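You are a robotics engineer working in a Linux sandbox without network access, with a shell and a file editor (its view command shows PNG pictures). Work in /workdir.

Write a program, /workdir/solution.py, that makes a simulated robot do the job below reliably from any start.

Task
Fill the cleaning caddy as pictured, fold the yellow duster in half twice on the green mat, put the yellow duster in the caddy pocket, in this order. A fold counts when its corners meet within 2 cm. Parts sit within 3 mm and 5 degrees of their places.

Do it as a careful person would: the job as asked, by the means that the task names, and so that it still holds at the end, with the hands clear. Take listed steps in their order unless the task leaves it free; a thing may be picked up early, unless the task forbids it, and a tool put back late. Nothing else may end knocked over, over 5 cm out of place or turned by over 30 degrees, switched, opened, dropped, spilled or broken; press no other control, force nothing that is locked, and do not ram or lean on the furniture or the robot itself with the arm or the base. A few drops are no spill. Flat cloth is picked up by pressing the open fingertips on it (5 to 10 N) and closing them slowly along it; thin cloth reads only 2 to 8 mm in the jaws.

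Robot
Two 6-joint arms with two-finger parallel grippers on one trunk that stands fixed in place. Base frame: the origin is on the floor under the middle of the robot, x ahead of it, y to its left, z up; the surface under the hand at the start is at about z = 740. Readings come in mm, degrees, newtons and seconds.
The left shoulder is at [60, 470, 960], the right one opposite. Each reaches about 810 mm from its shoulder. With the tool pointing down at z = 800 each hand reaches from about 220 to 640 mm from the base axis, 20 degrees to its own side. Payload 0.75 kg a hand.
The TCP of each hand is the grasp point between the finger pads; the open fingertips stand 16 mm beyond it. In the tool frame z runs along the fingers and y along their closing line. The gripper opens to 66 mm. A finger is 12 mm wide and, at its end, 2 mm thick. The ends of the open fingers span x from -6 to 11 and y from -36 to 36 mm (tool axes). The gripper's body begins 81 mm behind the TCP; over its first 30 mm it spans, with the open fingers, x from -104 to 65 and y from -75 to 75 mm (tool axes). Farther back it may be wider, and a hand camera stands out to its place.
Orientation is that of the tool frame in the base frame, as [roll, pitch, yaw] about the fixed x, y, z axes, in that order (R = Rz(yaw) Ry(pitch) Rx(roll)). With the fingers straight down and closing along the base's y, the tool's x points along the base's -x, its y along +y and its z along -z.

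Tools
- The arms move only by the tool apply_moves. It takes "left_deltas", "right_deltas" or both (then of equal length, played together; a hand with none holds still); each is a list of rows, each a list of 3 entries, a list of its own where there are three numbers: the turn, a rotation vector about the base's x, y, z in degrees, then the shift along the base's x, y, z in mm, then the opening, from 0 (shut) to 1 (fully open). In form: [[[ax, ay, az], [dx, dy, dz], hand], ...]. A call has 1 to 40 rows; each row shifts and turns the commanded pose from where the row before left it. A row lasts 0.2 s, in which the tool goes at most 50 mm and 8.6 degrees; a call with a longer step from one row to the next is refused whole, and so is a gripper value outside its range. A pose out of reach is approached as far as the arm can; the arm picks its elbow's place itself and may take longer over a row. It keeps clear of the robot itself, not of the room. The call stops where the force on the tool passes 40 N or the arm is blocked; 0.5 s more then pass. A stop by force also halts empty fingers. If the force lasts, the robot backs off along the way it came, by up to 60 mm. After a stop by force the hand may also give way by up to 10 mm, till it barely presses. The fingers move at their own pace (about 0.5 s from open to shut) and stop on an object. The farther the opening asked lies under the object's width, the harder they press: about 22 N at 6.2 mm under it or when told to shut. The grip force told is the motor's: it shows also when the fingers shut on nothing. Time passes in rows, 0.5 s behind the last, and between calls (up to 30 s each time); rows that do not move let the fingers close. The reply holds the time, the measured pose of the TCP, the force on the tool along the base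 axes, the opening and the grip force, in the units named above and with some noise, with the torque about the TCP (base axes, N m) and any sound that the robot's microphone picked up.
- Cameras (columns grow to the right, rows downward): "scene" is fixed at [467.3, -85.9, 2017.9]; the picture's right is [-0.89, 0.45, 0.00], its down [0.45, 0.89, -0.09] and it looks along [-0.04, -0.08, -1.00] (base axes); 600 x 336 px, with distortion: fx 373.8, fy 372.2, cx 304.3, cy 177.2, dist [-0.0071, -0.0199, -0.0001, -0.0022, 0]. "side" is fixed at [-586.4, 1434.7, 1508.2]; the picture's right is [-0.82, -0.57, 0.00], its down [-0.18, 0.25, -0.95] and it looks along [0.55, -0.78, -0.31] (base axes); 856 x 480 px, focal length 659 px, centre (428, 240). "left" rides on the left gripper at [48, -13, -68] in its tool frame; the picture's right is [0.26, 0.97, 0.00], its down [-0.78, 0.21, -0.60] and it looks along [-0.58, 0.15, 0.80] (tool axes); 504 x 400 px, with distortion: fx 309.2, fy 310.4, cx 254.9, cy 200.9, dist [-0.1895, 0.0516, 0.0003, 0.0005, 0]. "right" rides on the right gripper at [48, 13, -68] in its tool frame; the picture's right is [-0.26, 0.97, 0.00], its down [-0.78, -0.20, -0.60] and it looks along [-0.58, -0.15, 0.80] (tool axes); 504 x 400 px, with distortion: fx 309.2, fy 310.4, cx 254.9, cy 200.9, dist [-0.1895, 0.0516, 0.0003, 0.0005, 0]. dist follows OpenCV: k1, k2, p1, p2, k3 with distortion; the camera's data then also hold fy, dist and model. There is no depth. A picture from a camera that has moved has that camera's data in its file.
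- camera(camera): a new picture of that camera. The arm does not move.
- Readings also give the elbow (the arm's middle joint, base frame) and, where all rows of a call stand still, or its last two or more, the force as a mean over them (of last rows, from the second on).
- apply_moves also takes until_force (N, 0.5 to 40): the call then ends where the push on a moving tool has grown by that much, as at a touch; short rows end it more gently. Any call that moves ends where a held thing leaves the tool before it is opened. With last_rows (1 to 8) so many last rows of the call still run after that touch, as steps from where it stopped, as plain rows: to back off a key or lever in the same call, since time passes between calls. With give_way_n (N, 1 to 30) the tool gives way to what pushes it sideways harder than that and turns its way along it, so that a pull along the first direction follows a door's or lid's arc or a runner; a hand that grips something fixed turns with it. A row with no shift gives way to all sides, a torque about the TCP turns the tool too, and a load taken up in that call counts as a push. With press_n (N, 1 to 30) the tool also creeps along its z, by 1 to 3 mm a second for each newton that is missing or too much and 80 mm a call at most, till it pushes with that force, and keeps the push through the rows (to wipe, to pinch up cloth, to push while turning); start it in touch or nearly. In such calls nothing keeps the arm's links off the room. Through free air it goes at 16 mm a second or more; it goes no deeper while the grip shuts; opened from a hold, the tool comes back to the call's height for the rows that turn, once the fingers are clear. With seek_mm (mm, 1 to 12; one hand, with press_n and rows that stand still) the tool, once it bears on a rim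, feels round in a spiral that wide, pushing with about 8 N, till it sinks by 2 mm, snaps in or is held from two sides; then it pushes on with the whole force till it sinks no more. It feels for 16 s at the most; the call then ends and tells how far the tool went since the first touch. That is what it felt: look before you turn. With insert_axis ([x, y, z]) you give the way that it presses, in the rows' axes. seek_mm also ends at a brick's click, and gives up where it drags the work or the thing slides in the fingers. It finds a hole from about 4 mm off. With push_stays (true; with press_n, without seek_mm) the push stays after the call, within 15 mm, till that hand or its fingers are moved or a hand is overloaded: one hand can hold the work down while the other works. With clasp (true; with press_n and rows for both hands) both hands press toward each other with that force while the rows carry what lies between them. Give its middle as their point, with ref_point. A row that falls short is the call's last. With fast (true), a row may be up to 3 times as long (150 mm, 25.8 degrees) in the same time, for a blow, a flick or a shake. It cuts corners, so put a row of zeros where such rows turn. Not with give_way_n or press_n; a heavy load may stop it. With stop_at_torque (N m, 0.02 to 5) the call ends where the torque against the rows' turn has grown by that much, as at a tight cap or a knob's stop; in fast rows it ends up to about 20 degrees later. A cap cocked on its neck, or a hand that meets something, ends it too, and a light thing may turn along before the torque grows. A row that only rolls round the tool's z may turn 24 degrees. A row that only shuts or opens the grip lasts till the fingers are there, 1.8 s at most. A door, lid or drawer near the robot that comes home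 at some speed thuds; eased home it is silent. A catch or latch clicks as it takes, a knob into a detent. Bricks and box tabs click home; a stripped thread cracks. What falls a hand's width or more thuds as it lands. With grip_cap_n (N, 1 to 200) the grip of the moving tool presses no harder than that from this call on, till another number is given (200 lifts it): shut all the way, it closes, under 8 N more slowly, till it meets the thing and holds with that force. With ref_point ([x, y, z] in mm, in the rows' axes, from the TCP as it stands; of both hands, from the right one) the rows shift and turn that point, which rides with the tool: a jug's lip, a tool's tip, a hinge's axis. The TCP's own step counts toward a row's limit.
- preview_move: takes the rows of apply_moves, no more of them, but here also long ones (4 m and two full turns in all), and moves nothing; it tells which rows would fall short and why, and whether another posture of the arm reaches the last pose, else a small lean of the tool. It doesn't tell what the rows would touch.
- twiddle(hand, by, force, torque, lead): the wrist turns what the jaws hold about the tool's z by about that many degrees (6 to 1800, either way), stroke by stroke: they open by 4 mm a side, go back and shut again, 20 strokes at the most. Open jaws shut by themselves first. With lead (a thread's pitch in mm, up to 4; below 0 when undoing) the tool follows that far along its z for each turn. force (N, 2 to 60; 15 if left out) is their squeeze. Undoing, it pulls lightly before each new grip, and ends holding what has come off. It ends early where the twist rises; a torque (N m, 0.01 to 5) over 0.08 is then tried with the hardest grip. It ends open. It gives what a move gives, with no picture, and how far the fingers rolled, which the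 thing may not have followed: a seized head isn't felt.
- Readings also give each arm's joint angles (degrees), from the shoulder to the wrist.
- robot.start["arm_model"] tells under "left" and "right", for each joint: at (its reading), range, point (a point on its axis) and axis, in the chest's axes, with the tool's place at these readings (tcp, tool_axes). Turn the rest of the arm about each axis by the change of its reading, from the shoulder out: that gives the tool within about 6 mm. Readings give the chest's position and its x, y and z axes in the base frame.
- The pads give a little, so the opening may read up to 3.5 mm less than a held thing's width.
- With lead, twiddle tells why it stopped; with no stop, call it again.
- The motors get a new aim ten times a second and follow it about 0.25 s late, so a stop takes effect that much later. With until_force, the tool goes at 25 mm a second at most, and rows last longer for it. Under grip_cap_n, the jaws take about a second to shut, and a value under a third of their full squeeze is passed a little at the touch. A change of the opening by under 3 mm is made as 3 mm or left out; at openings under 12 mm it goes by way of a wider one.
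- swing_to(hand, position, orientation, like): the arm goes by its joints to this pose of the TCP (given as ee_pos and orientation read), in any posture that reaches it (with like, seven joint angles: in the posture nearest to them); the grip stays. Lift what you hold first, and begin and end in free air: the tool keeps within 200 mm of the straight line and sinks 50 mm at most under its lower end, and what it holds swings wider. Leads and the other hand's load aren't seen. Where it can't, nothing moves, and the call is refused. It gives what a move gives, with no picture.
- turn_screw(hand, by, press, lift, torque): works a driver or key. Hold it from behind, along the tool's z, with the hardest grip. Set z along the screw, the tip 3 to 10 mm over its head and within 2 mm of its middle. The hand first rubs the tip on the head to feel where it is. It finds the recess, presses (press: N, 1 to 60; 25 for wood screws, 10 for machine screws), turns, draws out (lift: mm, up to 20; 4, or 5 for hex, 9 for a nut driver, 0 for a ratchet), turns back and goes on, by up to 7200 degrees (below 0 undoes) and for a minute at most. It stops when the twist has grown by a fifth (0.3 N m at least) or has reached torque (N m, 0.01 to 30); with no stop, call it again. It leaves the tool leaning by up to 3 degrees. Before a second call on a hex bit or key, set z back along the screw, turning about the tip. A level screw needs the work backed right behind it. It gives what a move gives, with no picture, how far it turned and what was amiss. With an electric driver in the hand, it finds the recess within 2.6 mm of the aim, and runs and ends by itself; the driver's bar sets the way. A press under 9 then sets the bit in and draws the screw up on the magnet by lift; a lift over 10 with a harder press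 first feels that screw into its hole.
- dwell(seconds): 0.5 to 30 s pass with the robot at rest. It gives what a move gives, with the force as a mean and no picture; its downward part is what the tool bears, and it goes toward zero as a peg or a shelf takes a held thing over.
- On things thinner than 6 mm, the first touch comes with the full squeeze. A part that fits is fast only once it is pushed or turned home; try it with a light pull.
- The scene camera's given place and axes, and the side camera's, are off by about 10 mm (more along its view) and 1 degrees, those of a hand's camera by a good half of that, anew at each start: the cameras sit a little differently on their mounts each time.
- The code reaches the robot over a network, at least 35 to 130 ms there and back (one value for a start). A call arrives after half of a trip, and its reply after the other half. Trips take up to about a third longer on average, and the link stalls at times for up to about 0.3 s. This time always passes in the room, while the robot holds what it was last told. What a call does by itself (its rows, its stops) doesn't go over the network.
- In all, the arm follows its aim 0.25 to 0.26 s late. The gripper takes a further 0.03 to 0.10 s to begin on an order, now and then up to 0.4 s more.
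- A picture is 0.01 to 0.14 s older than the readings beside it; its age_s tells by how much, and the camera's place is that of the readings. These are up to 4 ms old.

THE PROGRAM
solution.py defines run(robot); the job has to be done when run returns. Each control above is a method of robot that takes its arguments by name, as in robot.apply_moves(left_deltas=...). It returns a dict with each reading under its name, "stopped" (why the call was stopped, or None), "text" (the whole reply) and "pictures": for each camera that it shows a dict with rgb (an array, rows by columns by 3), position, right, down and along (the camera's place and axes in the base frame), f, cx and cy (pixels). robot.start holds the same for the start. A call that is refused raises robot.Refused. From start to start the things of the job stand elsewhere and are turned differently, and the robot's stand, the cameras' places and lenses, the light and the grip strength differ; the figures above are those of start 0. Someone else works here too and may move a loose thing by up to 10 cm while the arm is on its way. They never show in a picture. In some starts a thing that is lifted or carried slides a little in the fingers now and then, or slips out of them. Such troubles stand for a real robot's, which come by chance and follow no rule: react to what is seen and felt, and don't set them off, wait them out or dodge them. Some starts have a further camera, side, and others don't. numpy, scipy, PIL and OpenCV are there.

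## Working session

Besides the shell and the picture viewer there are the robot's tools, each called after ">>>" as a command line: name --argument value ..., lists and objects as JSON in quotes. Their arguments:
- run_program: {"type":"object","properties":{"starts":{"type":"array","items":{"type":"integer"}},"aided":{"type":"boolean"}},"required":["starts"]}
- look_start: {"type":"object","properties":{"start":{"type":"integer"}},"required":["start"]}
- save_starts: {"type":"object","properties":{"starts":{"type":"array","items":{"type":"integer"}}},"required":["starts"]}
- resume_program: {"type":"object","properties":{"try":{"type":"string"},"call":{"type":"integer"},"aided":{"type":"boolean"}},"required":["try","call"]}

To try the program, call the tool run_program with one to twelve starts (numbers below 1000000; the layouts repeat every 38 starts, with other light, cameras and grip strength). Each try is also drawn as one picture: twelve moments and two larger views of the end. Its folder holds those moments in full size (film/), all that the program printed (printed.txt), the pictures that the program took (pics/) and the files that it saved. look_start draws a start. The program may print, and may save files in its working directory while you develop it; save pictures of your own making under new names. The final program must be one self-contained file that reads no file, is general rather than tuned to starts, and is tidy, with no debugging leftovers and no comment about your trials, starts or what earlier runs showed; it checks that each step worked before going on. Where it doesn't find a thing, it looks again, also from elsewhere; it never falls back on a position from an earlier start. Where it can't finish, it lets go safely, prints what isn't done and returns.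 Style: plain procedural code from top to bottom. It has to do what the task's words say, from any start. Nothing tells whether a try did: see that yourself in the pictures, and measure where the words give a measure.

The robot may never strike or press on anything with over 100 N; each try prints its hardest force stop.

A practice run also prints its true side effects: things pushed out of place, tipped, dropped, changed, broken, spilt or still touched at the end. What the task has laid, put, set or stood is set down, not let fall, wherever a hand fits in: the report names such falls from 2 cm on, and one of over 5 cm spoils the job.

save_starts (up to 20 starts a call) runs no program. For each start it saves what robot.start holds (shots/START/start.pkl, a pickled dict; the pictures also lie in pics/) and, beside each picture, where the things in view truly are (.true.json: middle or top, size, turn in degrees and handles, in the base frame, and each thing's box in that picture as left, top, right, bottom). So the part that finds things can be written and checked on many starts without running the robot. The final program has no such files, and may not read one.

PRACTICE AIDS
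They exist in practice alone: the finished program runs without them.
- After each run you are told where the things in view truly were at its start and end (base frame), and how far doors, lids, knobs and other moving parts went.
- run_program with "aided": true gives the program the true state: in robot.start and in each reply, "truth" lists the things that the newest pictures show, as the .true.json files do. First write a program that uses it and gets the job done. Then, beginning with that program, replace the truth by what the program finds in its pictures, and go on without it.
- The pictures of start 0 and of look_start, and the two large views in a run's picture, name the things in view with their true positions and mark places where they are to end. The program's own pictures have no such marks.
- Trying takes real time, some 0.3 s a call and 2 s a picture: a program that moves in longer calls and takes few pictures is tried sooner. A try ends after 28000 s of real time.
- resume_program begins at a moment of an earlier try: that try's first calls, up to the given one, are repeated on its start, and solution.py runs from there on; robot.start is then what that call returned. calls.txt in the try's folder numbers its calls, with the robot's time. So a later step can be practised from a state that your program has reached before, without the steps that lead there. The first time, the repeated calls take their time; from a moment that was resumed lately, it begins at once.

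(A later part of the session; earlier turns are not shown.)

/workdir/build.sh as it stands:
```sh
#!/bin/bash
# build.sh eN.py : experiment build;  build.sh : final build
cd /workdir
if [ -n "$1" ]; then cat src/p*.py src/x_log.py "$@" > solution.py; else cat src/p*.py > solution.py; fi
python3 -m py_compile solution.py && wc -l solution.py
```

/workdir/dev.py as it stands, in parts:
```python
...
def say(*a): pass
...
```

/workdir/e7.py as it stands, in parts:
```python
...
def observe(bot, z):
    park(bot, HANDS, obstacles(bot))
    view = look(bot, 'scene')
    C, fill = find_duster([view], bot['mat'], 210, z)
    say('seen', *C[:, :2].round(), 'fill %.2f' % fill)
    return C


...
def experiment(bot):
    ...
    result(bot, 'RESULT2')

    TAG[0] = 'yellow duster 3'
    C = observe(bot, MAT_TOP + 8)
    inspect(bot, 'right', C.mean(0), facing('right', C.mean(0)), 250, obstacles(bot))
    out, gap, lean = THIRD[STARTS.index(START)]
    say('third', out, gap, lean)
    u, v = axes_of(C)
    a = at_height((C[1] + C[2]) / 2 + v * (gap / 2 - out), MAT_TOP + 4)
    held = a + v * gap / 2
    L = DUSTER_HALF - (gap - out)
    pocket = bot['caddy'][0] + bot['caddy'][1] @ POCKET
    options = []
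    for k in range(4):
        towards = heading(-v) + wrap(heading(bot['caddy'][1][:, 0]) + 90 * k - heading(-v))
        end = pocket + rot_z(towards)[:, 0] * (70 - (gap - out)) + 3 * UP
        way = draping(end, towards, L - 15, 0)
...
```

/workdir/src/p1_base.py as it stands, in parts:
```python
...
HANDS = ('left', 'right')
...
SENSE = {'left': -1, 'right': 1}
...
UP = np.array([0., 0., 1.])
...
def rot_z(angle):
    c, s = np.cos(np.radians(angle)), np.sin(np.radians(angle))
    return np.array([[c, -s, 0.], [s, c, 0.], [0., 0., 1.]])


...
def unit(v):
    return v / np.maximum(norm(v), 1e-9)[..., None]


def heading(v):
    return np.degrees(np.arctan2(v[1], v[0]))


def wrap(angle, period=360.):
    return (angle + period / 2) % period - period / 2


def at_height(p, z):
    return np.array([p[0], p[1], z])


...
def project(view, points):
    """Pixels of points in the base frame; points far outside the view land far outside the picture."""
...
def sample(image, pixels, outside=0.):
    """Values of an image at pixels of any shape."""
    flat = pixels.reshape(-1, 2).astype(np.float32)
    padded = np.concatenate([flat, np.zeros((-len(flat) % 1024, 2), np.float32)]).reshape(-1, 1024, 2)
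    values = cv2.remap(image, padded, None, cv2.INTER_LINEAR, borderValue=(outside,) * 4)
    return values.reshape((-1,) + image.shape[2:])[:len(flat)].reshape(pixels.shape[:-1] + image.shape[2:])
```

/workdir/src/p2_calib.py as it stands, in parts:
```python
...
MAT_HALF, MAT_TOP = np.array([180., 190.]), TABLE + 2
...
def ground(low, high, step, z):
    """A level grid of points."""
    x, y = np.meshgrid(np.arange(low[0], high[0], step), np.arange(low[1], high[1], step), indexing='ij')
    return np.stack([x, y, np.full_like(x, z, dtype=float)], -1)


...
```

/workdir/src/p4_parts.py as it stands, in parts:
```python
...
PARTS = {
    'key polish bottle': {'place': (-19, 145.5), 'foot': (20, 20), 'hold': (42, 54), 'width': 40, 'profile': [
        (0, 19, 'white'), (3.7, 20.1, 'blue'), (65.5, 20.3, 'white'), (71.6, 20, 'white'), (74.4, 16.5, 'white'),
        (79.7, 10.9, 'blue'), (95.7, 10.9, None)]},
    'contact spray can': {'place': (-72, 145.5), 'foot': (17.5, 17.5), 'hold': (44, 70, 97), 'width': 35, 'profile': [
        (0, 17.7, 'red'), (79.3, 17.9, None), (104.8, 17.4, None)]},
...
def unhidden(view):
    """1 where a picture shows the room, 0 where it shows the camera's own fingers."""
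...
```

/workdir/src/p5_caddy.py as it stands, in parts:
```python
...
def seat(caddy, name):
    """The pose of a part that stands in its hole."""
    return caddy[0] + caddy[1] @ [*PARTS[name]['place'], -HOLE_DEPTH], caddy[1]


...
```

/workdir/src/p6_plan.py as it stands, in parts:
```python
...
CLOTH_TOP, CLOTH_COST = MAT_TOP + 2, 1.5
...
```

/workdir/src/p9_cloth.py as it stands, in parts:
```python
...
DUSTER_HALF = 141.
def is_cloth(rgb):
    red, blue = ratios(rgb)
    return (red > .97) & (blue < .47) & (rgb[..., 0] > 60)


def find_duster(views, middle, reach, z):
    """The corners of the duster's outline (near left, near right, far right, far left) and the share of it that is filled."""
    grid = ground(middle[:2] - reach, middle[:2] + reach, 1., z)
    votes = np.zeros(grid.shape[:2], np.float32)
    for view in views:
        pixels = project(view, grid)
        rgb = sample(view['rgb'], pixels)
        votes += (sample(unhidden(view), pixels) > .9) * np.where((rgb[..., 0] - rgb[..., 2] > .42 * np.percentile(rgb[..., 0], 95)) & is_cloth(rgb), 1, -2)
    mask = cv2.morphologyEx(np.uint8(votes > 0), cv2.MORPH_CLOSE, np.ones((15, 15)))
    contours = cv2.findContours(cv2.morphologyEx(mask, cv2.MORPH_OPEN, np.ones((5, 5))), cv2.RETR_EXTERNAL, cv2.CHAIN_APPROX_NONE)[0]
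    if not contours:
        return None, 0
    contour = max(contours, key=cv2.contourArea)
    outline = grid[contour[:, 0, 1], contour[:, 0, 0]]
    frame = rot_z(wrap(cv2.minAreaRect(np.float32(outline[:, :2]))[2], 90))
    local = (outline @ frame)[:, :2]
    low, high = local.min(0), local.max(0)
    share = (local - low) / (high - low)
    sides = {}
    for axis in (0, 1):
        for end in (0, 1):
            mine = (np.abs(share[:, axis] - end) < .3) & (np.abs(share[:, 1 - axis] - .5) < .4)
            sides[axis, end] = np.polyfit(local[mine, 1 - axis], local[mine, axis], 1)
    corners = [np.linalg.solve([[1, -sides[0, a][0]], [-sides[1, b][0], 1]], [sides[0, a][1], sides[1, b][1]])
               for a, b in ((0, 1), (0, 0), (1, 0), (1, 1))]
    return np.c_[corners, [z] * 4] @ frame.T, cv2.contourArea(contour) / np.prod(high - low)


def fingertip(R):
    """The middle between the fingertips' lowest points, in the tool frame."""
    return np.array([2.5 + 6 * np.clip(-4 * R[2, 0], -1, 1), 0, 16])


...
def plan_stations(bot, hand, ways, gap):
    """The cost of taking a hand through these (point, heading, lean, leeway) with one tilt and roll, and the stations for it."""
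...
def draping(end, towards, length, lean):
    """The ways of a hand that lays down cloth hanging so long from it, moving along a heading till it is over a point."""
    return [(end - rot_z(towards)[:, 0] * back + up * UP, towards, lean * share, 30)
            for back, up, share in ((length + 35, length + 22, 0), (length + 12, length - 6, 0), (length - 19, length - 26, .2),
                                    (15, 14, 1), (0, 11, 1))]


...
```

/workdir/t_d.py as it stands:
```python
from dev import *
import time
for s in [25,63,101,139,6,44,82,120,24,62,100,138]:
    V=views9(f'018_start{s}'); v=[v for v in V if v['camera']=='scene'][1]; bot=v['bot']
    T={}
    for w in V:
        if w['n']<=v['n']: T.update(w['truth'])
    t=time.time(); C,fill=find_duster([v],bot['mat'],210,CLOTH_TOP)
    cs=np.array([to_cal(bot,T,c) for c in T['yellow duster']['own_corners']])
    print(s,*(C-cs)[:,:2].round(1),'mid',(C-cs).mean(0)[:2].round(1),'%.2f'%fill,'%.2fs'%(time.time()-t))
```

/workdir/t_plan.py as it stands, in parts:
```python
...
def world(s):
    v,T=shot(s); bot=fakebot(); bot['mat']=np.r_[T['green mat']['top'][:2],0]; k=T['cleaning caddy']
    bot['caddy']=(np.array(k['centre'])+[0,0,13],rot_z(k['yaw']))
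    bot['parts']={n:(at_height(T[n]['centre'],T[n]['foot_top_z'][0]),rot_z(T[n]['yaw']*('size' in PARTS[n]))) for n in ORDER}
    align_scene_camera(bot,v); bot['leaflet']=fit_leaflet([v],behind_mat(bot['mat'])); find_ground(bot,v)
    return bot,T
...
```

```bash
cd /workdir && cat > ed.py <<'EOF'
import os
def _p(f): return f if os.path.exists(f) else '/workdir/src/'+f
def sub(f,a,b):
    f=_p(f); s=open(f).read(); assert s.count(a)==1,(s.count(a),a); open(f,'w').write(s.replace(a,b))
def between(f,a,b,new):
    f=_p(f); s=open(f).read(); i=s.index(a); j=s.index(b,i) if b else len(s); open(f,'w').write(s[:i]+new+s[j:])
EOF
python3 - <<'EOF'
from ed import *
between('src/p9_cloth.py','def find_duster(','def fingertip(','''def duster_outline(views, middle, reach, z):
    """Points along the outline of the duster, as pictures show it on a level."""
    grid = ground(middle[:2] - reach, middle[:2] + reach, 1., z)
    votes = np.zeros(grid.shape[:2], np.float32)
    for view in views:
        pixels = project(view, grid)
        rgb = sample(view['rgb'], pixels)
        votes += (sample(unhidden(view), pixels) > .9) * np.where((rgb[..., 0] - rgb[..., 2] > .42 * np.percentile(rgb[..., 0], 95)) & is_cloth(rgb), 1, -2)
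    mask = cv2.morphologyEx(np.uint8(votes > 0), cv2.MORPH_CLOSE, np.ones((15, 15)))
    contours = cv2.findContours(cv2.morphologyEx(mask, cv2.MORPH_OPEN, np.ones((3, 3))), cv2.RETR_EXTERNAL, cv2.CHAIN_APPROX_NONE)[0]
    contour = max(contours, key=cv2.contourArea)
    return grid[contour[:, 0, 1], contour[:, 0, 0]]


def corners_of(outline):
    """The near left, near right, far right and far left corners of an outline."""
    angle = wrap(cv2.minAreaRect(np.float32(outline[:, :2]))[2], 90)
    reaches = [outline @ rot_z(angle + diagonal)[:, 0] for diagonal in (135, 225, 315, 45)]
    return np.array([outline[reach > reach.max() - 1.5].mean(0) for reach in reaches])


''')
sub('e7.py','''    C, fill = find_duster([view], bot['mat'], 210, z)
    say('seen', *C[:, :2].round(), 'fill %.2f' % fill)''','''    bot['outline'] = duster_outline([view], bot['mat'], 210, z)
    C = corners_of(bot['outline'])
    say('seen', *C[:, :2].round())''')
sub('e7.py',"a = at_height((C[1] + C[2]) / 2 + v * (gap / 2 - out), MAT_TOP + 4)","""a = (C[1] + C[2]) / 2
    near = bot['outline'][np.abs((bot['outline'] - a) @ u) < 12]
    a = at_height(a + v * (np.min((near - a) @ v) + gap / 2 - out), MAT_TOP + 4)""")
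sub('t_d.py',"C,fill=find_duster([v],bot['mat'],210,CLOTH_TOP)","C=corners_of(duster_outline([v],bot['mat'],210,CLOTH_TOP)); fill=0")
EOF
python3 t_d.py | head -12; ./build.sh e7.py; cat t_plan.py | head -20
cat > t_f.py <<'EOF'
from dev import *
from t_plan import world
import time
for s in range(38):
    bot,T=world(s); bot['parts']={n:seat(bot['caddy'],n) for n in PARTS}; t=time.time()
    C=np.array(T['yellow duster']['own_corners'],float); C[:,2]=744
    u,v=unit(C[3] + C[2] - C[0] - C[1]), unit(C[0] + C[3] - C[1] - C[2]); gap=40; inset=12; lean=25
    mat = at_height(bot['mat'], MAT_TOP)
    spine = at_height([max(345, mat[0] - 140), np.clip(C.mean(0)[1], mat[1] - 35, mat[1] + 35)], MAT_TOP)
    L = DUSTER_HALF - gap / 2; o='%2d %s'%(s,mat[:2].round())
    for h in HANDS:
        side = -SENSE[h] * v * (DUSTER_HALF - inset)
        a = C.mean(0) + side
        ways = [(a, heading(-u), 0, 0), (a + L * UP, heading(-u), 0, 30)] + draping(spine + side + u * gap / 2, heading(-u), L, lean)
        cost, p = plan_stations(bot, h, ways, gap); o+=' | %.1f %s'%(cost,'' if p is None else p[-1,4:].round())
    print(o,'%.1fs'%(time.time()-t))
EOF
python3 t_f.py
```

```text
25 [ 4.  -3.1] [3.4 3.1] [-3.7  2.5] [-2. -4.] mid [ 0.4 -0.4] 0.00 0.05s
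63 [ 6.  -4.1] [4.4 4.5] [-4.6  2.7] [-2.9 -4.8] mid [ 0.7 -0.4] 0.00 0.04s
101 [ 5.  -4.5] [5.3 4.2] [-4.8  3.5] [-3.7 -5. ] mid [ 0.5 -0.5] 0.00 0.05s
139 [ 4.4 -4.2] [4.2 4.4] [-4.5  3.6] [-3.2 -4.5] mid [ 0.2 -0.2] 0.00 0.04s
6 [ 4.3 -3.5] [3.5 2.6] [-2.2  2.5] [-2.6 -4.4] mid [ 0.8 -0.7] 0.00 0.03s
44 [ 3.9 -4.3] [3.8 3.1] [-2.8  3.4] [-2.8 -5. ] mid [ 0.5 -0.7] 0.00 0.05s
82 [ 5.6 -5. ] [4.8 4.3] [-3.8  3.3] [-3.3 -3.8] mid [ 0.8 -0.3] 0.00 0.05s
120 [ 4.3 -3.6] [2.8 2.4] [-2.4  1.8] [-1.6 -3.3] mid [ 0.8 -0.7] 0.00 0.05s
24 [ 4.4 -3.5] [4.  4.7] [-4.2  3.5] [-3.  -4.8] mid [ 0.3 -0. ] 0.00 0.04s
62 [ 6.1 -3.9] [4.4 5.4] [-4.9  3.9] [-2.3 -5.4] mid [ 0.8 -0. ] 0.00 0.03s
100 [ 4.6 -3.5] [4.1 3.7] [-2.7  3.1] [-2.2 -4. ] mid [ 1.  -0.2] 0.00 0.04s
138 [ 4.6 -3.4] [4.7 4. ] [-3.9  3.9] [-3.4 -4.6] mid [ 0.5 -0. ] 0.00 0.04s
2004 solution.py
from dev import *
import time
ORDER=list(PARTS)
def world(s):
    v,T=shot(s); bot=fakebot(); bot['mat']=np.r_[T['green mat']['top'][:2],0]; k=T['cleaning caddy']
    bot['caddy']=(np.array(k['centre'])+[0,0,13],rot_z(k['yaw']))
    bot['parts']={n:(at_height(T[n]['centre'],T[n]['foot_top_z'][0]),rot_z(T[n]['yaw']*('size' in PARTS[n]))) for n in ORDER}
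    align_scene_camera(bot,v); bot['leaflet']=fit_leaflet([v],behind_mat(bot['mat'])); find_ground(bot,v)
    return bot,T
def tl(t): return 'x' if t is None else '%d'%round(np.degrees(np.arccos(-t[1][2,2])))
if __name__=='__main__':
  for s in map(int,sys.argv[1:]):
    bot,T=world(s); o='%2d'%s; t=time.time()
    for n in ORDER:
        st=seat(bot['caddy'],n); d=plan_carry(bot,'right',n,bot['parts'][n],[(0,st)]); c=plan_carry(bot,'left',n,bot['parts'][n],meeting_places(bot,n))
        o+=' |%s'%n.split()[1][:3]+(' R%s'%tl(d[2]) if d[0]<c[0]+1 else ' x' if c[1] is None else ' %s%s %.0f'%(tl(c[2]),'TMC'[int(c[3][0][2]-740)//2],c[0]))
        bot['parts'][n]=st
    print(o,'%.0fs'%(time.time()-t),flush=True)
 0 [ 410. -185.] | 4.7 [ 25. -24. 180.] | 1.6 [5. 0. 0.] 1.4s
 1 [ 460. -135.] | 3.1 [ 25. -12. 180.] | 1.4 [15.  0.  0.] 1.4s
 2 [510. -35.] | 1.6 [ 25.   0. 180.] | 1.5 [25.  0.  0.] 1.2s
 3 [460. -85.] | 1.7 [ 25.   0. 180.] | 1.3 [25.  0.  0.] 1.3s
 4 [460.  15.] | 1.2 [ 25.   0. 180.] | 1.7 [25.  0.  0.] 1.4s
 5 [460. -35.] | 1.5 [ 25.   0. 180.] | 1.3 [25.  0.  0.] 1.3s
 6 [460.  15.] | 1.3 [ 25.   0. 180.] | 1.4 [25.  0.  0.] 1.2s
 7 [460.  15.] | 1.2 [ 25.   0. 180.] | 1.5 [25.  0.  0.] 1.0s
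 8 [460.  15.] | 1.3 [ 25.   0. 180.] | 1.4 [25.  0.  0.] 1.2s
 9 [460. -85.] | 1.5 [ 25.   0. 180.] | 1.3 [20.  0.  0.] 1.1s
10 [460.  15.] | 1.2 [ 25.   0. 180.] | 1.5 [25.  0.  0.] 1.0s
11 [460. -35.] | 1.1 [ 25.   0. 180.] | 1.5 [25.  0.  0.] 1.5s
12 [460.  15.] | 1.2 [ 25.   0. 180.] | 1.4 [25.  0.  0.] 1.1s
13 [460.  15.] | 1.1 [ 25.   0. 180.] | 1.6 [25.  0.  0.] 1.6s
14 [460. -85.] | 2.0 [ 25.   0. 180.] | 1.4 [15.  0.  0.] 1.3s
15 [460. -85.] | 1.9 [ 25.   0. 180.] | 1.3 [20.  0.  0.] 1.3s
16 [ 510. -135.] | 4.7 [ 15. -24. 180.] | 1.5 [15.  0.  0.] 1.3s
17 [510. -35.] | 1.5 [ 25.   0. 180.] | 1.8 [25.  0.  0.] 1.1s
18 [460. -35.] | 1.3 [ 25.   0. 180.] | 1.4 [25.  0.  0.] 0.9s
19 [ 460. -135.] | 3.6 [ 25. -12. 180.] | 1.4 [10.  0.  0.] 1.6s
20 [460. -85.] | 2.2 [ 25.   0. 180.] | 1.4 [15.  0.  0.] 1.4s
21 [460. -85.] | 2.2 [ 25.  -3. 180.] | 1.5 [15.  0.  0.] 1.5s
22 [460.  15.] | 1.2 [ 25.   0. 180.] | 1.5 [25.  0.  0.] 1.4s
23 [410. -35.] | 1.2 [ 25.   0. 180.] | 1.3 [25.  0.  0.] 1.3s
24 [460. -85.] | 2.0 [ 25.   0. 180.] | 1.4 [15.  0.  0.] 1.3s
25 [460.  15.] | 1.3 [ 25.   0. 180.] | 1.3 [25.  0.  0.] 1.1s
26 [460. -85.] | 1.4 [ 25.   0. 180.] | 1.5 [20.  0.  0.] 1.6s
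27 [460. -85.] | 1.6 [ 25.   0. 180.] | 1.3 [20.  0.  0.] 1.4s
28 [460.  15.] | 1.2 [ 25.   0. 180.] | 1.5 [25.  0.  0.] 1.5s
29 [460. -85.] | 2.6 [ 25.  -6. 180.] | 1.4 [15.  0.  0.] 1.5s
30 [460. -85.] | 1.8 [ 25.   0. 180.] | 1.4 [20.  0.  0.] 1.4s
31 [460. -35.] | 1.2 [ 25.   0. 180.] | 1.4 [25.  0.  0.] 1.3s
32 [460. -35.] | 1.1 [ 25.   0. 180.] | 1.6 [25.  0.  0.] 1.8s
33 [ 510. -135.] | 5.6 [ 10. -30. 180.] | 1.5 [15.  0.  0.] 1.0s
34 [ 460. -135.] | 3.1 [ 25. -12. 180.] | 1.4 [15.  0.  0.] 1.1s
35 [460.  15.] | 1.2 [ 25.   0. 180.] | 1.6 [25.  0.  0.] 1.5s
36 [460.  15.] | 1.2 [ 25.   0. 180.] | 1.6 [25.  0.  0.] 1.3s
37 [510. -85.] | 3.6 [ 25. -15. 180.] | 1.4 [20.  0.  0.] 1.3s
```

>>> run_program --starts '[25,63,101,139,6,44,82,120,24,62,100,138]' --aided true

```text
start 25: the program ran to its end; ended at 74 s after 27 calls; force stops 0; side effects: care cloth is still touched; picture: runs/019_start25/film.png
truly, at the start (base frame, mm): cleaning caddy middle [457.0, -351.0, 753.0], turned -86.0 degrees; contact spray can middle [427.0, 279.0, 792.0], turned 131.0 degrees; key polish bottle middle [557.0, 435.0, 788.0], turned 116.0 degrees; swab tube middle [473.0, 352.0, 782.0], turned -149.0 degrees; key brush middle [659.0, 313.0, 786.0], turned -10.0 degrees; head cleaner bottle middle [732.0, 371.0, 775.0], turned -66.0 degrees; fader grease pot middle [599.0, 293.0, 763.0], turned -95.0 degrees; dust blower middle [498.0, 279.0, 794.0], turned -48.0 degrees; cleaning cassette box middle [350.0, 383.0, 773.0], turned -75.0 degrees; screen wipes pack middle [316.0, 279.0, 770.0], turned -15.0 degrees; yellow duster middle [448.0, -10.0, 743.0], its own corners [[298.0, 131.0, 743.0], [306.0, -150.0, 744.0], [590.0, -146.0, 743.0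], [581.0, 135.0, 743.0]], 100% lying open; green mat top [460.0, 15.0, 742.0], turned -90.0 degrees; caddy pocket top [384.0, -356.0, 746.0], turned -86.0 degrees; orange patch lead middle [455.0, 562.0, 742.0]; purple patch lead middle [545.0, 562.0, 742.0]; caddy leaflet middle [744.0, 15.0, 873.0], turned -90.0 degrees
truly, at the end (base frame, mm): cleaning caddy middle [457.0, -351.0, 753.0], turned -86.0 degrees; contact spray can middle [427.0, 279.0, 792.0], turned 131.0 degrees; key polish bottle middle [557.0, 435.0, 788.0], turned 116.0 degrees; swab tube middle [473.0, 352.0, 782.0], turned -149.0 degrees; key brush middle [659.0, 313.0, 786.0], turned -10.0 degrees; head cleaner bottle middle [732.0, 371.0, 775.0], turned -66.0 degrees; fader grease pot middle [599.0, 293.0, 763.0], turned -95.0 degrees; dust blower middle [498.0, 279.0, 794.0], turned -48.0 degrees; cleaning cassette box middle [350.0, 383.0, 773.0], turned -75.0 degrees; screen wipes pack middle [316.0, 279.0, 770.0], turned -15.0 degrees; yellow duster middle [421.0, -6.0, 745.0], its own corners [[485.0, 138.0, 743.0], [489.0, -139.0, 743.0], [495.0, -132.0, 744.0], [482.0, 128.0, 745.0]], 51% lying open; green mat top [460.0, 15.0, 742.0], turned -90.0 degrees; caddy pocket top [384.0, -356.0, 746.0], turned -86.0 degrees; yellow patch lead middle [365.0, 637.0, 742.0]; yellow patch plug middle [343.0, 734.0, 745.0], turned -177.0 degrees; caddy leaflet middle [744.0, 15.0, 873.0], turned -90.0 degrees
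, {hand: aims[hand][6:] for hand in tools}, {hand: openings[6:] / FULL_OPENING for hand in tools})
    ~~~~^^^^^^^^^^^^^^^^^^^^^^^^^^^^^^^^^^^^^^^^^^^^^^^^^^^^^^^^^^^^^^^^^^^^^^^^^^^^^^^^^^^^^^^^^^^^^^^^^^^^^^
  File "solution.py", line 254, in play
    raise Trouble(reason)
<run_path>.Trouble: stopped in row 7 (right hand): the held thing left the tool; the commanded pose is now the measured one

start 63: the program ran to its end; ended at 137 s after 50 calls; force stops 0; side effects: none; picture: runs/019_start63/film.png
truly, at the start (base frame, mm): cleaning caddy middle [457.0, -351.0, 753.0], turned -86.0 degrees; contact spray can middle [427.0, 279.0, 792.0], turned 131.0 degrees; key polish bottle middle [557.0, 435.0, 788.0], turned 116.0 degrees; swab tube middle [473.0, 352.0, 782.0], turned -149.0 degrees; key brush middle [659.0, 313.0, 786.0], turned -10.0 degrees; head cleaner bottle middle [732.0, 371.0, 775.0], turned -66.0 degrees; fader grease pot middle [599.0, 292.0, 763.0], turned -95.0 degrees; dust blower middle [498.0, 278.0, 794.0], turned -48.0 degrees; cleaning cassette box middle [350.0, 383.0, 773.0], turned -75.0 degrees; screen wipes pack middle [316.0, 279.0, 770.0], turned -15.0 degrees; yellow duster middle [448.0, -10.0, 743.0], its own corners [[298.0, 131.0, 743.0], [306.0, -150.0, 744.0], [590.0, -146.0, 743.0], [581.0, 135.0, 743.0]], 100% lying open; green mat top [460.0, 15.0, 742.0], turned -90.0 degrees; caddy pocket top [384.0, -356.0, 746.0], turned -86.0 degrees; caddy leaflet middle [744.0, 15.0, 873.0], turned -90.0 degrees
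truly, at the end (base frame, mm): cleaning caddy middle [457.0, -351.0, 753.0], turned -86.0 degrees; contact spray can middle [427.0, 279.0, 792.0], turned 131.0 degrees; key polish bottle middle [557.0, 435.0, 788.0], turned 116.0 degrees; swab tube middle [473.0, 352.0, 782.0], turned -149.0 degrees; key brush middle [659.0, 313.0, 786.0], turned -10.0 degrees; head cleaner bottle middle [732.0, 371.0, 775.0], turned -66.0 degrees; fader grease pot middle [599.0, 292.0, 763.0], turned -95.0 degrees; dust blower middle [498.0, 278.0, 794.0], turned -48.0 degrees; cleaning cassette box middle [350.0, 383.0, 773.0], turned -75.0 degrees; screen wipes pack middle [316.0, 279.0, 770.0], turned -15.0 degrees; yellow duster middle [376.0, -309.0, 763.0], its own corners [[398.0, -177.0, 741.0], [350.0, -258.0, 741.0], [455.0, -304.0, 747.0], [435.0, -285.0, 747.0]], 30% lying open; green mat top [460.0, 15.0, 742.0], turned -90.0 degrees; caddy pocket top [384.0, -356.0, 746.0], turned -86.0 degrees; yellow patch lead middle [365.0, 637.0, 742.0]; orange patch plug middle [433.0, 659.0, 745.0], turned -177.0 degrees; orange patch lead middle [455.0, 562.0, 742.0]

start 101: the program ran to its end; ended at 143 s after 47 calls; force stops 0; side effects: none; picture: runs/019_start101/film.png
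truly, at the start (base frame, mm): cleaning caddy middle [457.0, -351.0, 753.0], turned -86.0 degrees; contact spray can middle [427.0, 279.0, 792.0], turned 131.0 degrees; key polish bottle middle [557.0, 435.0, 788.0], turned 116.0 degrees; swab tube middle [473.0, 352.0, 782.0], turned -149.0 degrees; key brush middle [659.0, 313.0, 786.0], turned -10.0 degrees; head cleaner bottle middle [732.0, 371.0, 775.0], turned -66.0 degrees; fader grease pot middle [599.0, 292.0, 763.0], turned -95.0 degrees; dust blower middle [498.0, 278.0, 794.0], turned -48.0 degrees; cleaning cassette box middle [350.0, 383.0, 773.0], turned -75.0 degrees; screen wipes pack middle [316.0, 279.0, 770.0], turned -15.0 degrees; yellow duster middle [448.0, -10.0, 743.0], its own corners [[298.0, 131.0, 743.0], [306.0, -150.0, 744.0], [590.0, -146.0, 743.0], [581.0, 135.0, 743.0]], 100% lying open; green mat top [460.0, 15.0, 742.0], turned -90.0 degrees; caddy pocket top [384.0, -356.0, 746.0], turned -86.0 degrees; orange patch lead middle [455.0, 562.0, 742.0]; purple patch lead middle [545.0, 562.0, 742.0]; caddy leaflet middle [744.0, 15.0, 873.0], turned -90.0 degrees
truly, at the end (base frame, mm): cleaning caddy middle [457.0, -351.0, 753.0], turned -86.0 degrees; contact spray can middle [427.0, 279.0, 792.0], turned 131.0 degrees; key polish bottle middle [557.0, 435.0, 788.0], turned 116.0 degrees; swab tube middle [473.0, 352.0, 782.0], turned -149.0 degrees; key brush middle [659.0, 313.0, 786.0], turned -10.0 degrees; head cleaner bottle middle [732.0, 371.0, 775.0], turned -66.0 degrees; fader grease pot middle [599.0, 292.0, 763.0], turned -95.0 degrees; dust blower middle [498.0, 278.0, 794.0], turned -48.0 degrees; cleaning cassette box middle [350.0, 383.0, 773.0], turned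 -75.0 degrees; screen wipes pack middle [316.0, 279.0, 770.0], turned -15.0 degrees; yellow duster middle [398.0, -348.0, 757.0], its own corners [[286.0, -292.0, 747.0], [341.0, -348.0, 747.0], [375.0, -291.0, 747.0], [387.0, -247.0, 777.0]], 32% lying open; green mat top [460.0, 15.0, 742.0], turned -90.0 degrees; caddy pocket top [384.0, -356.0, 746.0], turned -86.0 degrees; yellow patch lead middle [365.0, 637.0, 742.0]; orange patch lead middle [455.0, 562.0, 742.0]; orange patch plug middle [477.0, 659.0, 745.0], turned -176.0 degrees

start 139: the program ran to its end; ended at 149 s after 52 calls; force stops 0; side effects: none; picture: runs/019_start139/film.png
truly, at the start (base frame, mm): cleaning caddy middle [457.0, -351.0, 753.0], turned -86.0 degrees; contact spray can middle [427.0, 279.0, 792.0], turned 131.0 degrees; key polish bottle middle [557.0, 435.0, 788.0], turned 116.0 degrees; swab tube middle [473.0, 352.0, 782.0], turned -149.0 degrees; key brush middle [659.0, 313.0, 786.0], turned -10.0 degrees; head cleaner bottle middle [732.0, 371.0, 775.0], turned -66.0 degrees; fader grease pot middle [599.0, 292.0, 763.0], turned -95.0 degrees; dust blower middle [498.0, 278.0, 794.0], turned -48.0 degrees; cleaning cassette box middle [350.0, 383.0, 773.0], turned -75.0 degrees; screen wipes pack middle [316.0, 279.0, 770.0], turned -15.0 degrees; yellow duster middle [448.0, -10.0, 743.0], its own corners [[298.0, 131.0, 743.0], [306.0, -150.0, 744.0], [590.0, -146.0, 743.0], [581.0, 135.0, 743.0]], 100% lying open; green mat top [460.0, 15.0, 742.0], turned -90.0 degrees; caddy pocket top [384.0, -356.0, 746.0], turned -86.0 degrees; yellow patch plug middle [343.0, 734.0, 745.0], turned -177.0 degrees; yellow patch plug middle [387.0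, 734.0, 745.0], turned -176.0 degrees; yellow patch lead middle [365.0, 637.0, 742.0]
truly, at the end (base frame, mm): cleaning caddy middle [457.0, -351.0, 753.0], turned -86.0 degrees; contact spray can middle [427.0, 279.0, 792.0], turned 131.0 degrees; key polish bottle middle [557.0, 435.0, 788.0], turned 116.0 degrees; swab tube middle [473.0, 352.0, 782.0], turned -149.0 degrees; key brush middle [659.0, 313.0, 786.0], turned -10.0 degrees; head cleaner bottle middle [732.0, 371.0, 775.0], turned -66.0 degrees; fader grease pot middle [599.0, 292.0, 763.0], turned -95.0 degrees; dust blower middle [498.0, 278.0, 794.0], turned -48.0 degrees; cleaning cassette box middle [350.0, 383.0, 773.0], turned -75.0 degrees; screen wipes pack middle [316.0, 279.0, 770.0], turned -15.0 degrees; yellow duster middle [374.0, -341.0, 758.0], its own corners [[448.0, -259.0, 747.0], [356.0, -298.0, 753.0], [416.0, -303.0, 747.0], [466.0, -293.0, 747.0]], 27% lying open; green mat top [460.0, 15.0, 742.0], turned -90.0 degrees; caddy pocket top [384.0, -356.0, 746.0], turned -86.0 degrees; yellow patch lead middle [365.0, 637.0, 742.0]; yellow patch plug middle [343.0, 734.0, 745.0], turned -177.0 degrees; yellow patch plug middle [387.0, 734.0, 745.0], turned -176.0 degrees

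start 6: the program ran to its end; ended at 80 s after 24 calls; force stops 0; side effects: none; picture: runs/019_start6/film.png
truly, at the start (base frame, mm): cleaning caddy middle [464.0, -347.0, 753.0], turned -80.0 degrees; contact spray can middle [631.0, 370.0, 792.0], turned 12.0 degrees; key polish bottle middle [752.0, 305.0, 788.0], turned -61.0 degrees; swab tube middle [378.0, 331.0, 782.0], turned -53.0 degrees; key brush middle [497.0, 314.0, 786.0], turned -1.0 degrees; head cleaner bottle middle [391.0, 260.0, 775.0], turned -114.0 degrees; fader grease pot middle [303.0, 300.0, 763.0], turned 80.0 degrees; dust blower middle [585.0, 444.0, 794.0], turned -179.0 degrees; cleaning cassette box middle [437.0, 412.0, 773.0], turned -73.0 degrees; screen wipes pack middle [563.0, 325.0, 770.0], turned 84.0 degrees; yellow duster middle [449.0, 23.0, 743.0], its own corners [[302.0, 168.0, 743.0], [304.0, -113.0, 744.0], [587.0, -116.0, 743.0], [586.0, 165.0, 743.0]], 100% lying open; green mat top [460.0, 15.0, 742.0], turned -90.0 degrees; caddy pocket top [392.0, -359.0, 746.0], turned -80.0 degrees; yellow patch plug middle [343.0, 734.0, 745.0], turned -177.0 degrees; yellow patch plug middle [387.0, 734.0, 745.0], turned -176.0 degrees; yellow patch lead middle [365.0, 637.0, 742.0]
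truly, at the end (base frame, mm): cleaning caddy middle [464.0, -347.0, 753.0], turned -80.0 degrees; contact spray can middle [631.0, 370.0, 792.0], turned 12.0 degrees; key polish bottle middle [752.0, 305.0, 788.0], turned -61.0 degrees; swab tube middle [378.0, 331.0, 782.0], turned -53.0 degrees; key brush middle [497.0, 314.0, 786.0], turned -1.0 degrees; head cleaner bottle middle [391.0, 260.0, 775.0], turned -114.0 degrees; fader grease pot middle [303.0, 300.0, 763.0], turned 80.0 degrees; dust blower middle [585.0, 444.0, 794.0], turned -179.0 degrees; cleaning cassette box middle [437.0, 412.0, 773.0], turned -73.0 degrees; screen wipes pack middle [563.0, 325.0, 770.0], turned 84.0 degrees; yellow duster middle [427.0, 24.0, 745.0], its own corners [[492.0, 166.0, 743.0], [493.0, -110.0, 743.0], [506.0, -98.0, 743.0], [497.0, 154.0, 744.0]], 51% lying open; green mat top [460.0, 15.0, 742.0], turned -90.0 degrees; caddy pocket top [392.0, -359.0, 746.0], turned -80.0 degrees; caddy leaflet middle [744.0, 15.0, 873.0], turned -90.0 degrees; yellow patch lead middle [365.0, 637.0, 742.0]; yellow patch plug middle [343.0, 734.0, 745.0], turned -177.0 degrees
, {hand: aims[hand][6:] for hand in tools}, {hand: openings[6:] / FULL_OPENING for hand in tools})
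    ~~~~^^^^^^^^^^^^^^^^^^^^^^^^^^^^^^^^^^^^^^^^^^^^^^^^^^^^^^^^^^^^^^^^^^^^^^^^^^^^^^^^^^^^^^^^^^^^^^^^^^^^^^
  File "solution.py", line 254, in play
    raise Trouble(reason)
<run_path>.Trouble: stopped in row 7 (right hand): the held thing left the tool; the commanded pose is now the measured one

start 44: the program ran to its end; ended at 145 s after 49 calls; force stops 0; side effects: none; picture: runs/019_start44/film.png
truly, at the start (base frame, mm): cleaning caddy middle [464.0, -347.0, 753.0], turned -80.0 degrees; contact spray can middle [631.0, 370.0, 792.0], turned 12.0 degrees; key polish bottle middle [752.0, 305.0, 788.0], turned -61.0 degrees; swab tube middle [378.0, 331.0, 782.0], turned -53.0 degrees; key brush middle [497.0, 314.0, 786.0], turned -1.0 degrees; head cleaner bottle middle [391.0, 260.0, 775.0], turned -114.0 degrees; fader grease pot middle [303.0, 300.0, 763.0], turned 80.0 degrees; dust blower middle [585.0, 444.0, 794.0], turned -179.0 degrees; cleaning cassette box middle [437.0, 412.0, 773.0], turned -73.0 degrees; screen wipes pack middle [563.0, 325.0, 770.0], turned 84.0 degrees; yellow duster middle [449.0, 23.0, 743.0], its own corners [[302.0, 168.0, 743.0], [304.0, -113.0, 744.0], [587.0, -116.0, 743.0], [586.0, 165.0, 743.0]], 100% lying open; green mat top [460.0, 15.0, 742.0], turned -90.0 degrees; caddy pocket top [392.0, -359.0, 746.0], turned -80.0 degrees
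truly, at the end (base frame, mm): cleaning caddy middle [464.0, -347.0, 753.0], turned -80.0 degrees; contact spray can middle [631.0, 370.0, 792.0], turned 12.0 degrees; key polish bottle middle [752.0, 305.0, 788.0], turned -61.0 degrees; swab tube middle [378.0, 331.0, 782.0], turned -53.0 degrees; key brush middle [497.0, 314.0, 786.0], turned -1.0 degrees; head cleaner bottle middle [391.0, 260.0, 775.0], turned -114.0 degrees; fader grease pot middle [303.0, 300.0, 763.0], turned 80.0 degrees; dust blower middle [585.0, 444.0, 794.0], turned -179.0 degrees; cleaning cassette box middle [437.0, 412.0, 773.0], turned -73.0 degrees; screen wipes pack middle [563.0, 325.0, 770.0], turned 84.0 degrees; yellow duster middle [371.0, -339.0, 764.0], its own corners [[372.0, -230.0, 751.0], [375.0, -306.0, 749.0], [433.0, -309.0, 747.0], [446.0, -281.0, 747.0]], 26% lying open; green mat top [460.0, 15.0, 742.0], turned -90.0 degrees; yellow patch lead middle [365.0, 637.0, 742.0]; yellow patch plug middle [343.0, 734.0, 745.0], turned -177.0 degrees; yellow patch plug middle [387.0, 734.0, 745.0], turned -176.0 degrees; orange patch plug middle [433.0, 659.0, 745.0], turned -177.0 degrees

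start 82: the program ran to its end; ended at 146 s after 51 calls; force stops 0; side effects: none; picture: runs/019_start82/film.png
truly, at the start (base frame, mm): cleaning caddy middle [464.0, -347.0, 753.0], turned -80.0 degrees; contact spray can middle [631.0, 370.0, 792.0], turned 12.0 degrees; key polish bottle middle [752.0, 305.0, 788.0], turned -61.0 degrees; swab tube middle [378.0, 331.0, 782.0], turned -53.0 degrees; key brush middle [497.0, 314.0, 786.0], turned -1.0 degrees; head cleaner bottle middle [391.0, 260.0, 775.0], turned -114.0 degrees; fader grease pot middle [303.0, 299.0, 763.0], turned 80.0 degrees; dust blower middle [585.0, 443.0, 794.0], turned -179.0 degrees; cleaning cassette box middle [438.0, 412.0, 773.0], turned -73.0 degrees; screen wipes pack middle [563.0, 325.0, 770.0], turned 84.0 degrees; yellow duster middle [449.0, 23.0, 743.0], its own corners [[302.0, 168.0, 743.0], [304.0, -113.0, 744.0], [587.0, -116.0, 743.0], [586.0, 164.0, 743.0]], 100% lying open; green mat top [460.0, 15.0, 742.0], turned -90.0 degrees; caddy pocket top [392.0, -360.0, 746.0], turned -80.0 degrees; caddy leaflet middle [744.0, 15.0, 873.0], turned -90.0 degrees
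truly, at the end (base frame, mm): cleaning caddy middle [464.0, -347.0, 753.0], turned -80.0 degrees; contact spray can middle [631.0, 370.0, 792.0], turned 12.0 degrees; key polish bottle middle [752.0, 305.0, 788.0], turned -61.0 degrees; swab tube middle [378.0, 331.0, 782.0], turned -53.0 degrees; key brush middle [497.0, 314.0, 786.0], turned -1.0 degrees; head cleaner bottle middle [391.0, 260.0, 775.0], turned -114.0 degrees; fader grease pot middle [303.0, 299.0, 763.0], turned 80.0 degrees; dust blower middle [585.0, 443.0, 794.0], turned -179.0 degrees; cleaning cassette box middle [438.0, 412.0, 773.0], turned -73.0 degrees; screen wipes pack middle [563.0, 325.0, 770.0], turned 84.0 degrees; yellow duster middle [396.0, -355.0, 757.0], its own corners [[438.0, -261.0, 747.0], [443.0, -270.0, 748.0], [424.0, -320.0, 747.0], [443.0, -279.0, 750.0]], 24% lying open; green mat top [460.0, 15.0, 742.0], turned -90.0 degrees; caddy pocket top [392.0, -360.0, 746.0], turned -80.0 degrees; yellow patch lead middle [365.0, 637.0, 742.0]; yellow patch plug middle [343.0, 734.0, 745.0], turned -177.0 degrees; yellow patch plug middle [387.0, 734.0, 745.0], turned -176.0 degrees

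start 120: the program ran to its end; ended at 143 s after 49 calls; force stops 0; side effects: none; picture: runs/019_start120/film.png
truly, at the start (base frame, mm): cleaning caddy middle [464.0, -347.0, 753.0], turned -80.0 degrees; contact spray can middle [631.0, 370.0, 792.0], turned 12.0 degrees; key polish bottle middle [752.0, 305.0, 788.0], turned -61.0 degrees; swab tube middle [378.0, 331.0, 782.0], turned -53.0 degrees; key brush middle [497.0, 314.0, 786.0], turned -1.0 degrees; head cleaner bottle middle [391.0, 260.0, 775.0], turned -114.0 degrees; fader grease pot middle [303.0, 299.0, 763.0], turned 80.0 degrees; dust blower middle [585.0, 443.0, 794.0], turned -179.0 degrees; cleaning cassette box middle [438.0, 412.0, 773.0], turned -73.0 degrees; screen wipes pack middle [563.0, 325.0, 770.0], turned 84.0 degrees; yellow duster middle [449.0, 23.0, 743.0], its own corners [[302.0, 168.0, 743.0], [304.0, -113.0, 744.0], [587.0, -116.0, 743.0], [586.0, 164.0, 743.0]], 100% lying open; green mat top [460.0, 15.0, 742.0], turned -90.0 degrees; caddy pocket top [392.0, -360.0, 746.0], turned -80.0 degrees; yellow patch plug middle [343.0, 734.0, 745.0], turned -177.0 degrees; yellow patch plug middle [387.0, 734.0, 745.0], turned -176.0 degrees; yellow patch lead middle [365.0, 637.0, 742.0]
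truly, at the end (base frame, mm): cleaning caddy middle [464.0, -347.0, 753.0], turned -80.0 degrees; contact spray can middle [631.0, 370.0, 792.0], turned 12.0 degrees; key polish bottle middle [752.0, 305.0, 788.0], turned -61.0 degrees; swab tube middle [378.0, 331.0, 782.0], turned -53.0 degrees; key brush middle [497.0, 314.0, 786.0], turned -1.0 degrees; head cleaner bottle middle [391.0, 260.0, 775.0], turned -114.0 degrees; fader grease pot middle [303.0, 299.0, 763.0], turned 80.0 degrees; dust blower middle [585.0, 443.0, 794.0], turned -179.0 degrees; cleaning cassette box middle [438.0, 412.0, 773.0], turned -73.0 degrees; screen wipes pack middle [563.0, 325.0, 770.0], turned 84.0 degrees; yellow duster middle [383.0, -347.0, 761.0], its own corners [[437.0, -277.0, 752.0], [433.0, -276.0, 750.0], [416.0, -335.0, 747.0], [454.0, -301.0, 752.0]], 23% lying open; green mat top [460.0, 15.0, 742.0], turned -90.0 degrees; caddy pocket top [392.0, -360.0, 746.0], turned -80.0 degrees; yellow patch lead middle [365.0, 637.0, 742.0]; yellow patch plug middle [343.0, 734.0, 745.0], turned -177.0 degrees; yellow patch plug middle [387.0, 734.0, 745.0], turned -176.0 degrees

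start 24: the program ran to its end; ended at 148 s after 49 calls; force stops 0; side effects: none; picture: runs/019_start24/film.png
truly, at the start (base frame, mm): cleaning caddy middle [533.0, -518.0, 753.0], turned -92.0 degrees; contact spray can middle [695.0, 291.0, 792.0], turned 4.0 degrees; key polish bottle middle [628.0, 195.0, 788.0], turned 156.0 degrees; swab tube middle [468.0, 201.0, 782.0], turned -130.0 degrees; key brush middle [349.0, 369.0, 786.0], turned -141.0 degrees; head cleaner bottle middle [567.0, 247.0, 775.0], turned 18.0 degrees; fader grease pot middle [524.0, 349.0, 763.0], turned 174.0 degrees; dust blower middle [386.0, 174.0, 794.0], turned 65.0 degrees; cleaning cassette box middle [334.0, 254.0, 773.0], turned -90.0 degrees; screen wipes pack middle [310.0, 158.0, 770.0], turned 12.0 degrees; yellow duster middle [457.0, -100.0, 743.0], its own corners [[298.0, 31.0, 743.0], [324.0, -249.0, 744.0], [607.0, -227.0, 743.0], [581.0, 53.0, 743.0]], 100% lying open; green mat top [460.0, -85.0, 742.0], turned -90.0 degrees; caddy pocket top [460.0, -515.0, 746.0], turned -92.0 degrees; yellow patch plug middle [343.0, 634.0, 745.0], turned -177.0 degrees; yellow patch plug middle [387.0, 634.0, 745.0], turned -176.0 degrees; modular synth middle [490.0, 805.0, 772.0], turned -90.0 degrees
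truly, at the end (base frame, mm): cleaning caddy middle [533.0, -518.0, 753.0], turned -92.0 degrees; contact spray can middle [695.0, 291.0, 792.0], turned 4.0 degrees; key polish bottle middle [628.0, 195.0, 788.0], turned 156.0 degrees; swab tube middle [468.0, 201.0, 782.0], turned -130.0 degrees; key brush middle [349.0, 369.0, 786.0], turned -141.0 degrees; head cleaner bottle middle [567.0, 247.0, 775.0], turned 18.0 degrees; fader grease pot middle [524.0, 349.0, 763.0], turned 174.0 degrees; dust blower middle [386.0, 174.0, 794.0], turned 65.0 degrees; cleaning cassette box middle [334.0, 254.0, 773.0], turned -90.0 degrees; screen wipes pack middle [310.0, 158.0, 770.0], turned 12.0 degrees; yellow duster middle [457.0, -497.0, 760.0], its own corners [[402.0, -369.0, 741.0], [470.0, -546.0, 749.0], [457.0, -457.0, 753.0], [452.0, -476.0, 747.0]], 31% lying open; green mat top [460.0, -85.0, 742.0], turned -90.0 degrees; caddy pocket top [460.0, -515.0, 746.0], turned -92.0 degrees; yellow patch plug middle [343.0, 634.0, 745.0], turned -177.0 degrees; yellow patch plug middle [387.0, 634.0, 745.0], turned -176.0 degrees; yellow patch lead middle [365.0, 537.0, 742.0]

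start 62: the program ran to its end; ended at 145 s after 51 calls; force stops 0; side effects: none; picture: runs/019_start62/film.png
truly, at the start (base frame, mm): cleaning caddy middle [533.0, -518.0, 753.0], turned -92.0 degrees; contact spray can middle [695.0, 291.0, 792.0], turned 4.0 degrees; key polish bottle middle [628.0, 195.0, 788.0], turned 156.0 degrees; swab tube middle [468.0, 201.0, 782.0], turned -130.0 degrees; key brush middle [349.0, 369.0, 786.0], turned -141.0 degrees; head cleaner bottle middle [567.0, 247.0, 775.0], turned 18.0 degrees; fader grease pot middle [524.0, 349.0, 763.0], turned 174.0 degrees; dust blower middle [386.0, 174.0, 794.0], turned 65.0 degrees; cleaning cassette box middle [334.0, 254.0, 773.0], turned -90.0 degrees; screen wipes pack middle [310.0, 158.0, 770.0], turned 12.0 degrees; yellow duster middle [457.0, -100.0, 743.0], its own corners [[298.0, 31.0, 743.0], [324.0, -249.0, 744.0], [607.0, -227.0, 743.0], [581.0, 53.0, 743.0]], 100% lying open; green mat top [460.0, -85.0, 742.0], turned -90.0 degrees; caddy pocket top [460.0, -515.0, 746.0], turned -92.0 degrees; caddy leaflet middle [743.0, -65.0, 873.0], turned -88.0 degrees
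truly, at the end (base frame, mm): cleaning caddy middle [533.0, -518.0, 753.0], turned -92.0 degrees; contact spray can middle [695.0, 291.0, 792.0], turned 4.0 degrees; key polish bottle middle [628.0, 195.0, 788.0], turned 156.0 degrees; swab tube middle [468.0, 201.0, 782.0], turned -130.0 degrees; key brush middle [349.0, 369.0, 786.0], turned -141.0 degrees; head cleaner bottle middle [567.0, 247.0, 775.0], turned 18.0 degrees; fader grease pot middle [524.0, 349.0, 763.0], turned 174.0 degrees; dust blower middle [386.0, 174.0, 794.0], turned 65.0 degrees; cleaning cassette box middle [334.0, 254.0, 773.0], turned -90.0 degrees; screen wipes pack middle [310.0, 158.0, 770.0], turned 12.0 degrees; yellow duster middle [450.0, -482.0, 757.0], its own corners [[478.0, -376.0, 741.0], [444.0, -382.0, 753.0], [529.0, -456.0, 747.0], [513.0, -434.0, 759.0]], 31% lying open; green mat top [460.0, -85.0, 742.0], turned -90.0 degrees; caddy pocket top [460.0, -515.0, 746.0], turned -92.0 degrees; yellow patch plug middle [343.0, 634.0, 745.0], turned -177.0 degrees; yellow patch plug middle [387.0, 634.0, 745.0], turned -176.0 degrees; yellow patch lead middle [365.0, 537.0, 742.0]

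start 100: the program ran to its end; ended at 141 s after 48 calls; force stops 0; side effects: none; picture: runs/019_start100/film.png
truly, at the start (base frame, mm): cleaning caddy middle [533.0, -518.0, 753.0], turned -92.0 degrees; contact spray can middle [695.0, 291.0, 792.0], turned 4.0 degrees; key polish bottle middle [628.0, 195.0, 788.0], turned 156.0 degrees; swab tube middle [468.0, 201.0, 782.0], turned -130.0 degrees; key brush middle [349.0, 369.0, 786.0], turned -141.0 degrees; head cleaner bottle middle [567.0, 247.0, 775.0], turned 18.0 degrees; fader grease pot middle [524.0, 349.0, 763.0], turned 174.0 degrees; dust blower middle [386.0, 174.0, 794.0], turned 65.0 degrees; cleaning cassette box middle [334.0, 254.0, 773.0], turned -90.0 degrees; screen wipes pack middle [310.0, 158.0, 770.0], turned 12.0 degrees; yellow duster middle [457.0, -100.0, 743.0], its own corners [[298.0, 31.0, 743.0], [324.0, -249.0, 744.0], [607.0, -227.0, 743.0], [581.0, 53.0, 743.0]], 100% lying open; green mat top [460.0, -85.0, 742.0], turned -90.0 degrees; caddy pocket top [460.0, -515.0, 746.0], turned -92.0 degrees
truly, at the end (base frame, mm): cleaning caddy middle [533.0, -518.0, 753.0], turned -92.0 degrees; contact spray can middle [695.0, 291.0, 792.0], turned 4.0 degrees; key polish bottle middle [628.0, 195.0, 788.0], turned 156.0 degrees; swab tube middle [468.0, 201.0, 782.0], turned -130.0 degrees; key brush middle [349.0, 369.0, 786.0], turned -141.0 degrees; head cleaner bottle middle [567.0, 247.0, 775.0], turned 18.0 degrees; fader grease pot middle [524.0, 349.0, 763.0], turned 174.0 degrees; dust blower middle [386.0, 174.0, 794.0], turned 65.0 degrees; cleaning cassette box middle [334.0, 254.0, 773.0], turned -90.0 degrees; screen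 wipes pack middle [310.0, 158.0, 770.0], turned 12.0 degrees; yellow duster middle [455.0, -403.0, 757.0], its own corners [[504.0, -341.0, 741.0], [463.0, -560.0, 753.0], [512.0, -416.0, 741.0], [506.0, -389.0, 741.0]], 34% lying open; green mat top [460.0, -85.0, 742.0], turned -90.0 degrees; caddy pocket top [460.0, -515.0, 746.0], turned -92.0 degrees; yellow patch plug middle [343.0, 634.0, 745.0], turned -177.0 degrees; yellow patch plug middle [387.0, 634.0, 745.0], turned -176.0 degrees; yellow patch lead middle [365.0, 537.0, 742.0]

start 138: the program ran to its end; ended at 118 s after 40 calls; force stops 1, the hardest at 40 N; side effects: care cloth is still touched; picture: runs/019_start138/film.png
truly, at the start (base frame, mm): cleaning caddy middle [533.0, -518.0, 753.0], turned -92.0 degrees; contact spray can middle [695.0, 291.0, 792.0], turned 4.0 degrees; key polish bottle middle [628.0, 195.0, 788.0], turned 156.0 degrees; swab tube middle [468.0, 201.0, 782.0], turned -130.0 degrees; key brush middle [349.0, 369.0, 786.0], turned -141.0 degrees; head cleaner bottle middle [567.0, 247.0, 775.0], turned 18.0 degrees; fader grease pot middle [524.0, 349.0, 763.0], turned 174.0 degrees; dust blower middle [386.0, 174.0, 794.0], turned 65.0 degrees; cleaning cassette box middle [334.0, 254.0, 773.0], turned -90.0 degrees; screen wipes pack middle [310.0, 158.0, 770.0], turned 12.0 degrees; yellow duster middle [457.0, -100.0, 743.0], its own corners [[298.0, 31.0, 743.0], [324.0, -249.0, 744.0], [607.0, -227.0, 743.0], [581.0, 53.0, 743.0]], 100% lying open; green mat top [460.0, -85.0, 742.0], turned -90.0 degrees; caddy pocket top [460.0, -515.0, 746.0], turned -92.0 degrees; caddy leaflet middle [743.0, -65.0, 873.0], turned -88.0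 degrees
truly, at the end (base frame, mm): cleaning caddy middle [533.0, -518.0, 753.0], turned -92.0 degrees; contact spray can middle [695.0, 291.0, 792.0], turned 4.0 degrees; key polish bottle middle [628.0, 195.0, 788.0], turned 156.0 degrees; swab tube middle [468.0, 201.0, 782.0], turned -130.0 degrees; key brush middle [349.0, 369.0, 786.0], turned -141.0 degrees; head cleaner bottle middle [567.0, 247.0, 775.0], turned 18.0 degrees; fader grease pot middle [524.0, 349.0, 763.0], turned 174.0 degrees; dust blower middle [386.0, 174.0, 794.0], turned 65.0 degrees; cleaning cassette box middle [334.0, 254.0, 773.0], turned -90.0 degrees; screen wipes pack middle [310.0, 158.0, 770.0], turned 12.0 degrees; yellow duster middle [396.0, -124.0, 751.0], its own corners [[410.0, -11.0, 743.0], [365.0, -104.0, 743.0], [448.0, -93.0, 743.0], [468.0, -52.0, 744.0]], 30% lying open; green mat top [460.0, -85.0, 742.0], turned -90.0 degrees; caddy pocket top [460.0, -515.0, 746.0], turned -92.0 degrees; yellow patch plug middle [343.0, 634.0, 745.0], turned -177.0 degrees; yellow patch lead middle [365.0, 537.0, 742.0]; orange patch plug middle [433.0, 559.0, 745.0], turned -177.0 degrees
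gs[6:] / FULL_OPENING for hand in tools})
    ~~~~^^^^^^^^^^^^^^^^^^^^^^^^^^^^^^^^^^^^^^^^^^^^^^^^^^^^^^^^^^^^^^^^^^^^^^^^^^^^^^^^^^^^^^^^^^^^^^^^^^^^^^
  File "solution.py", line 254, in play
    raise Trouble(reason)
<run_path>.Trouble: stopped in row 4 (right hand): the force on the tool passed its limit at 40 N (the readings are from after the stop); the commanded pose is now the measured one
```

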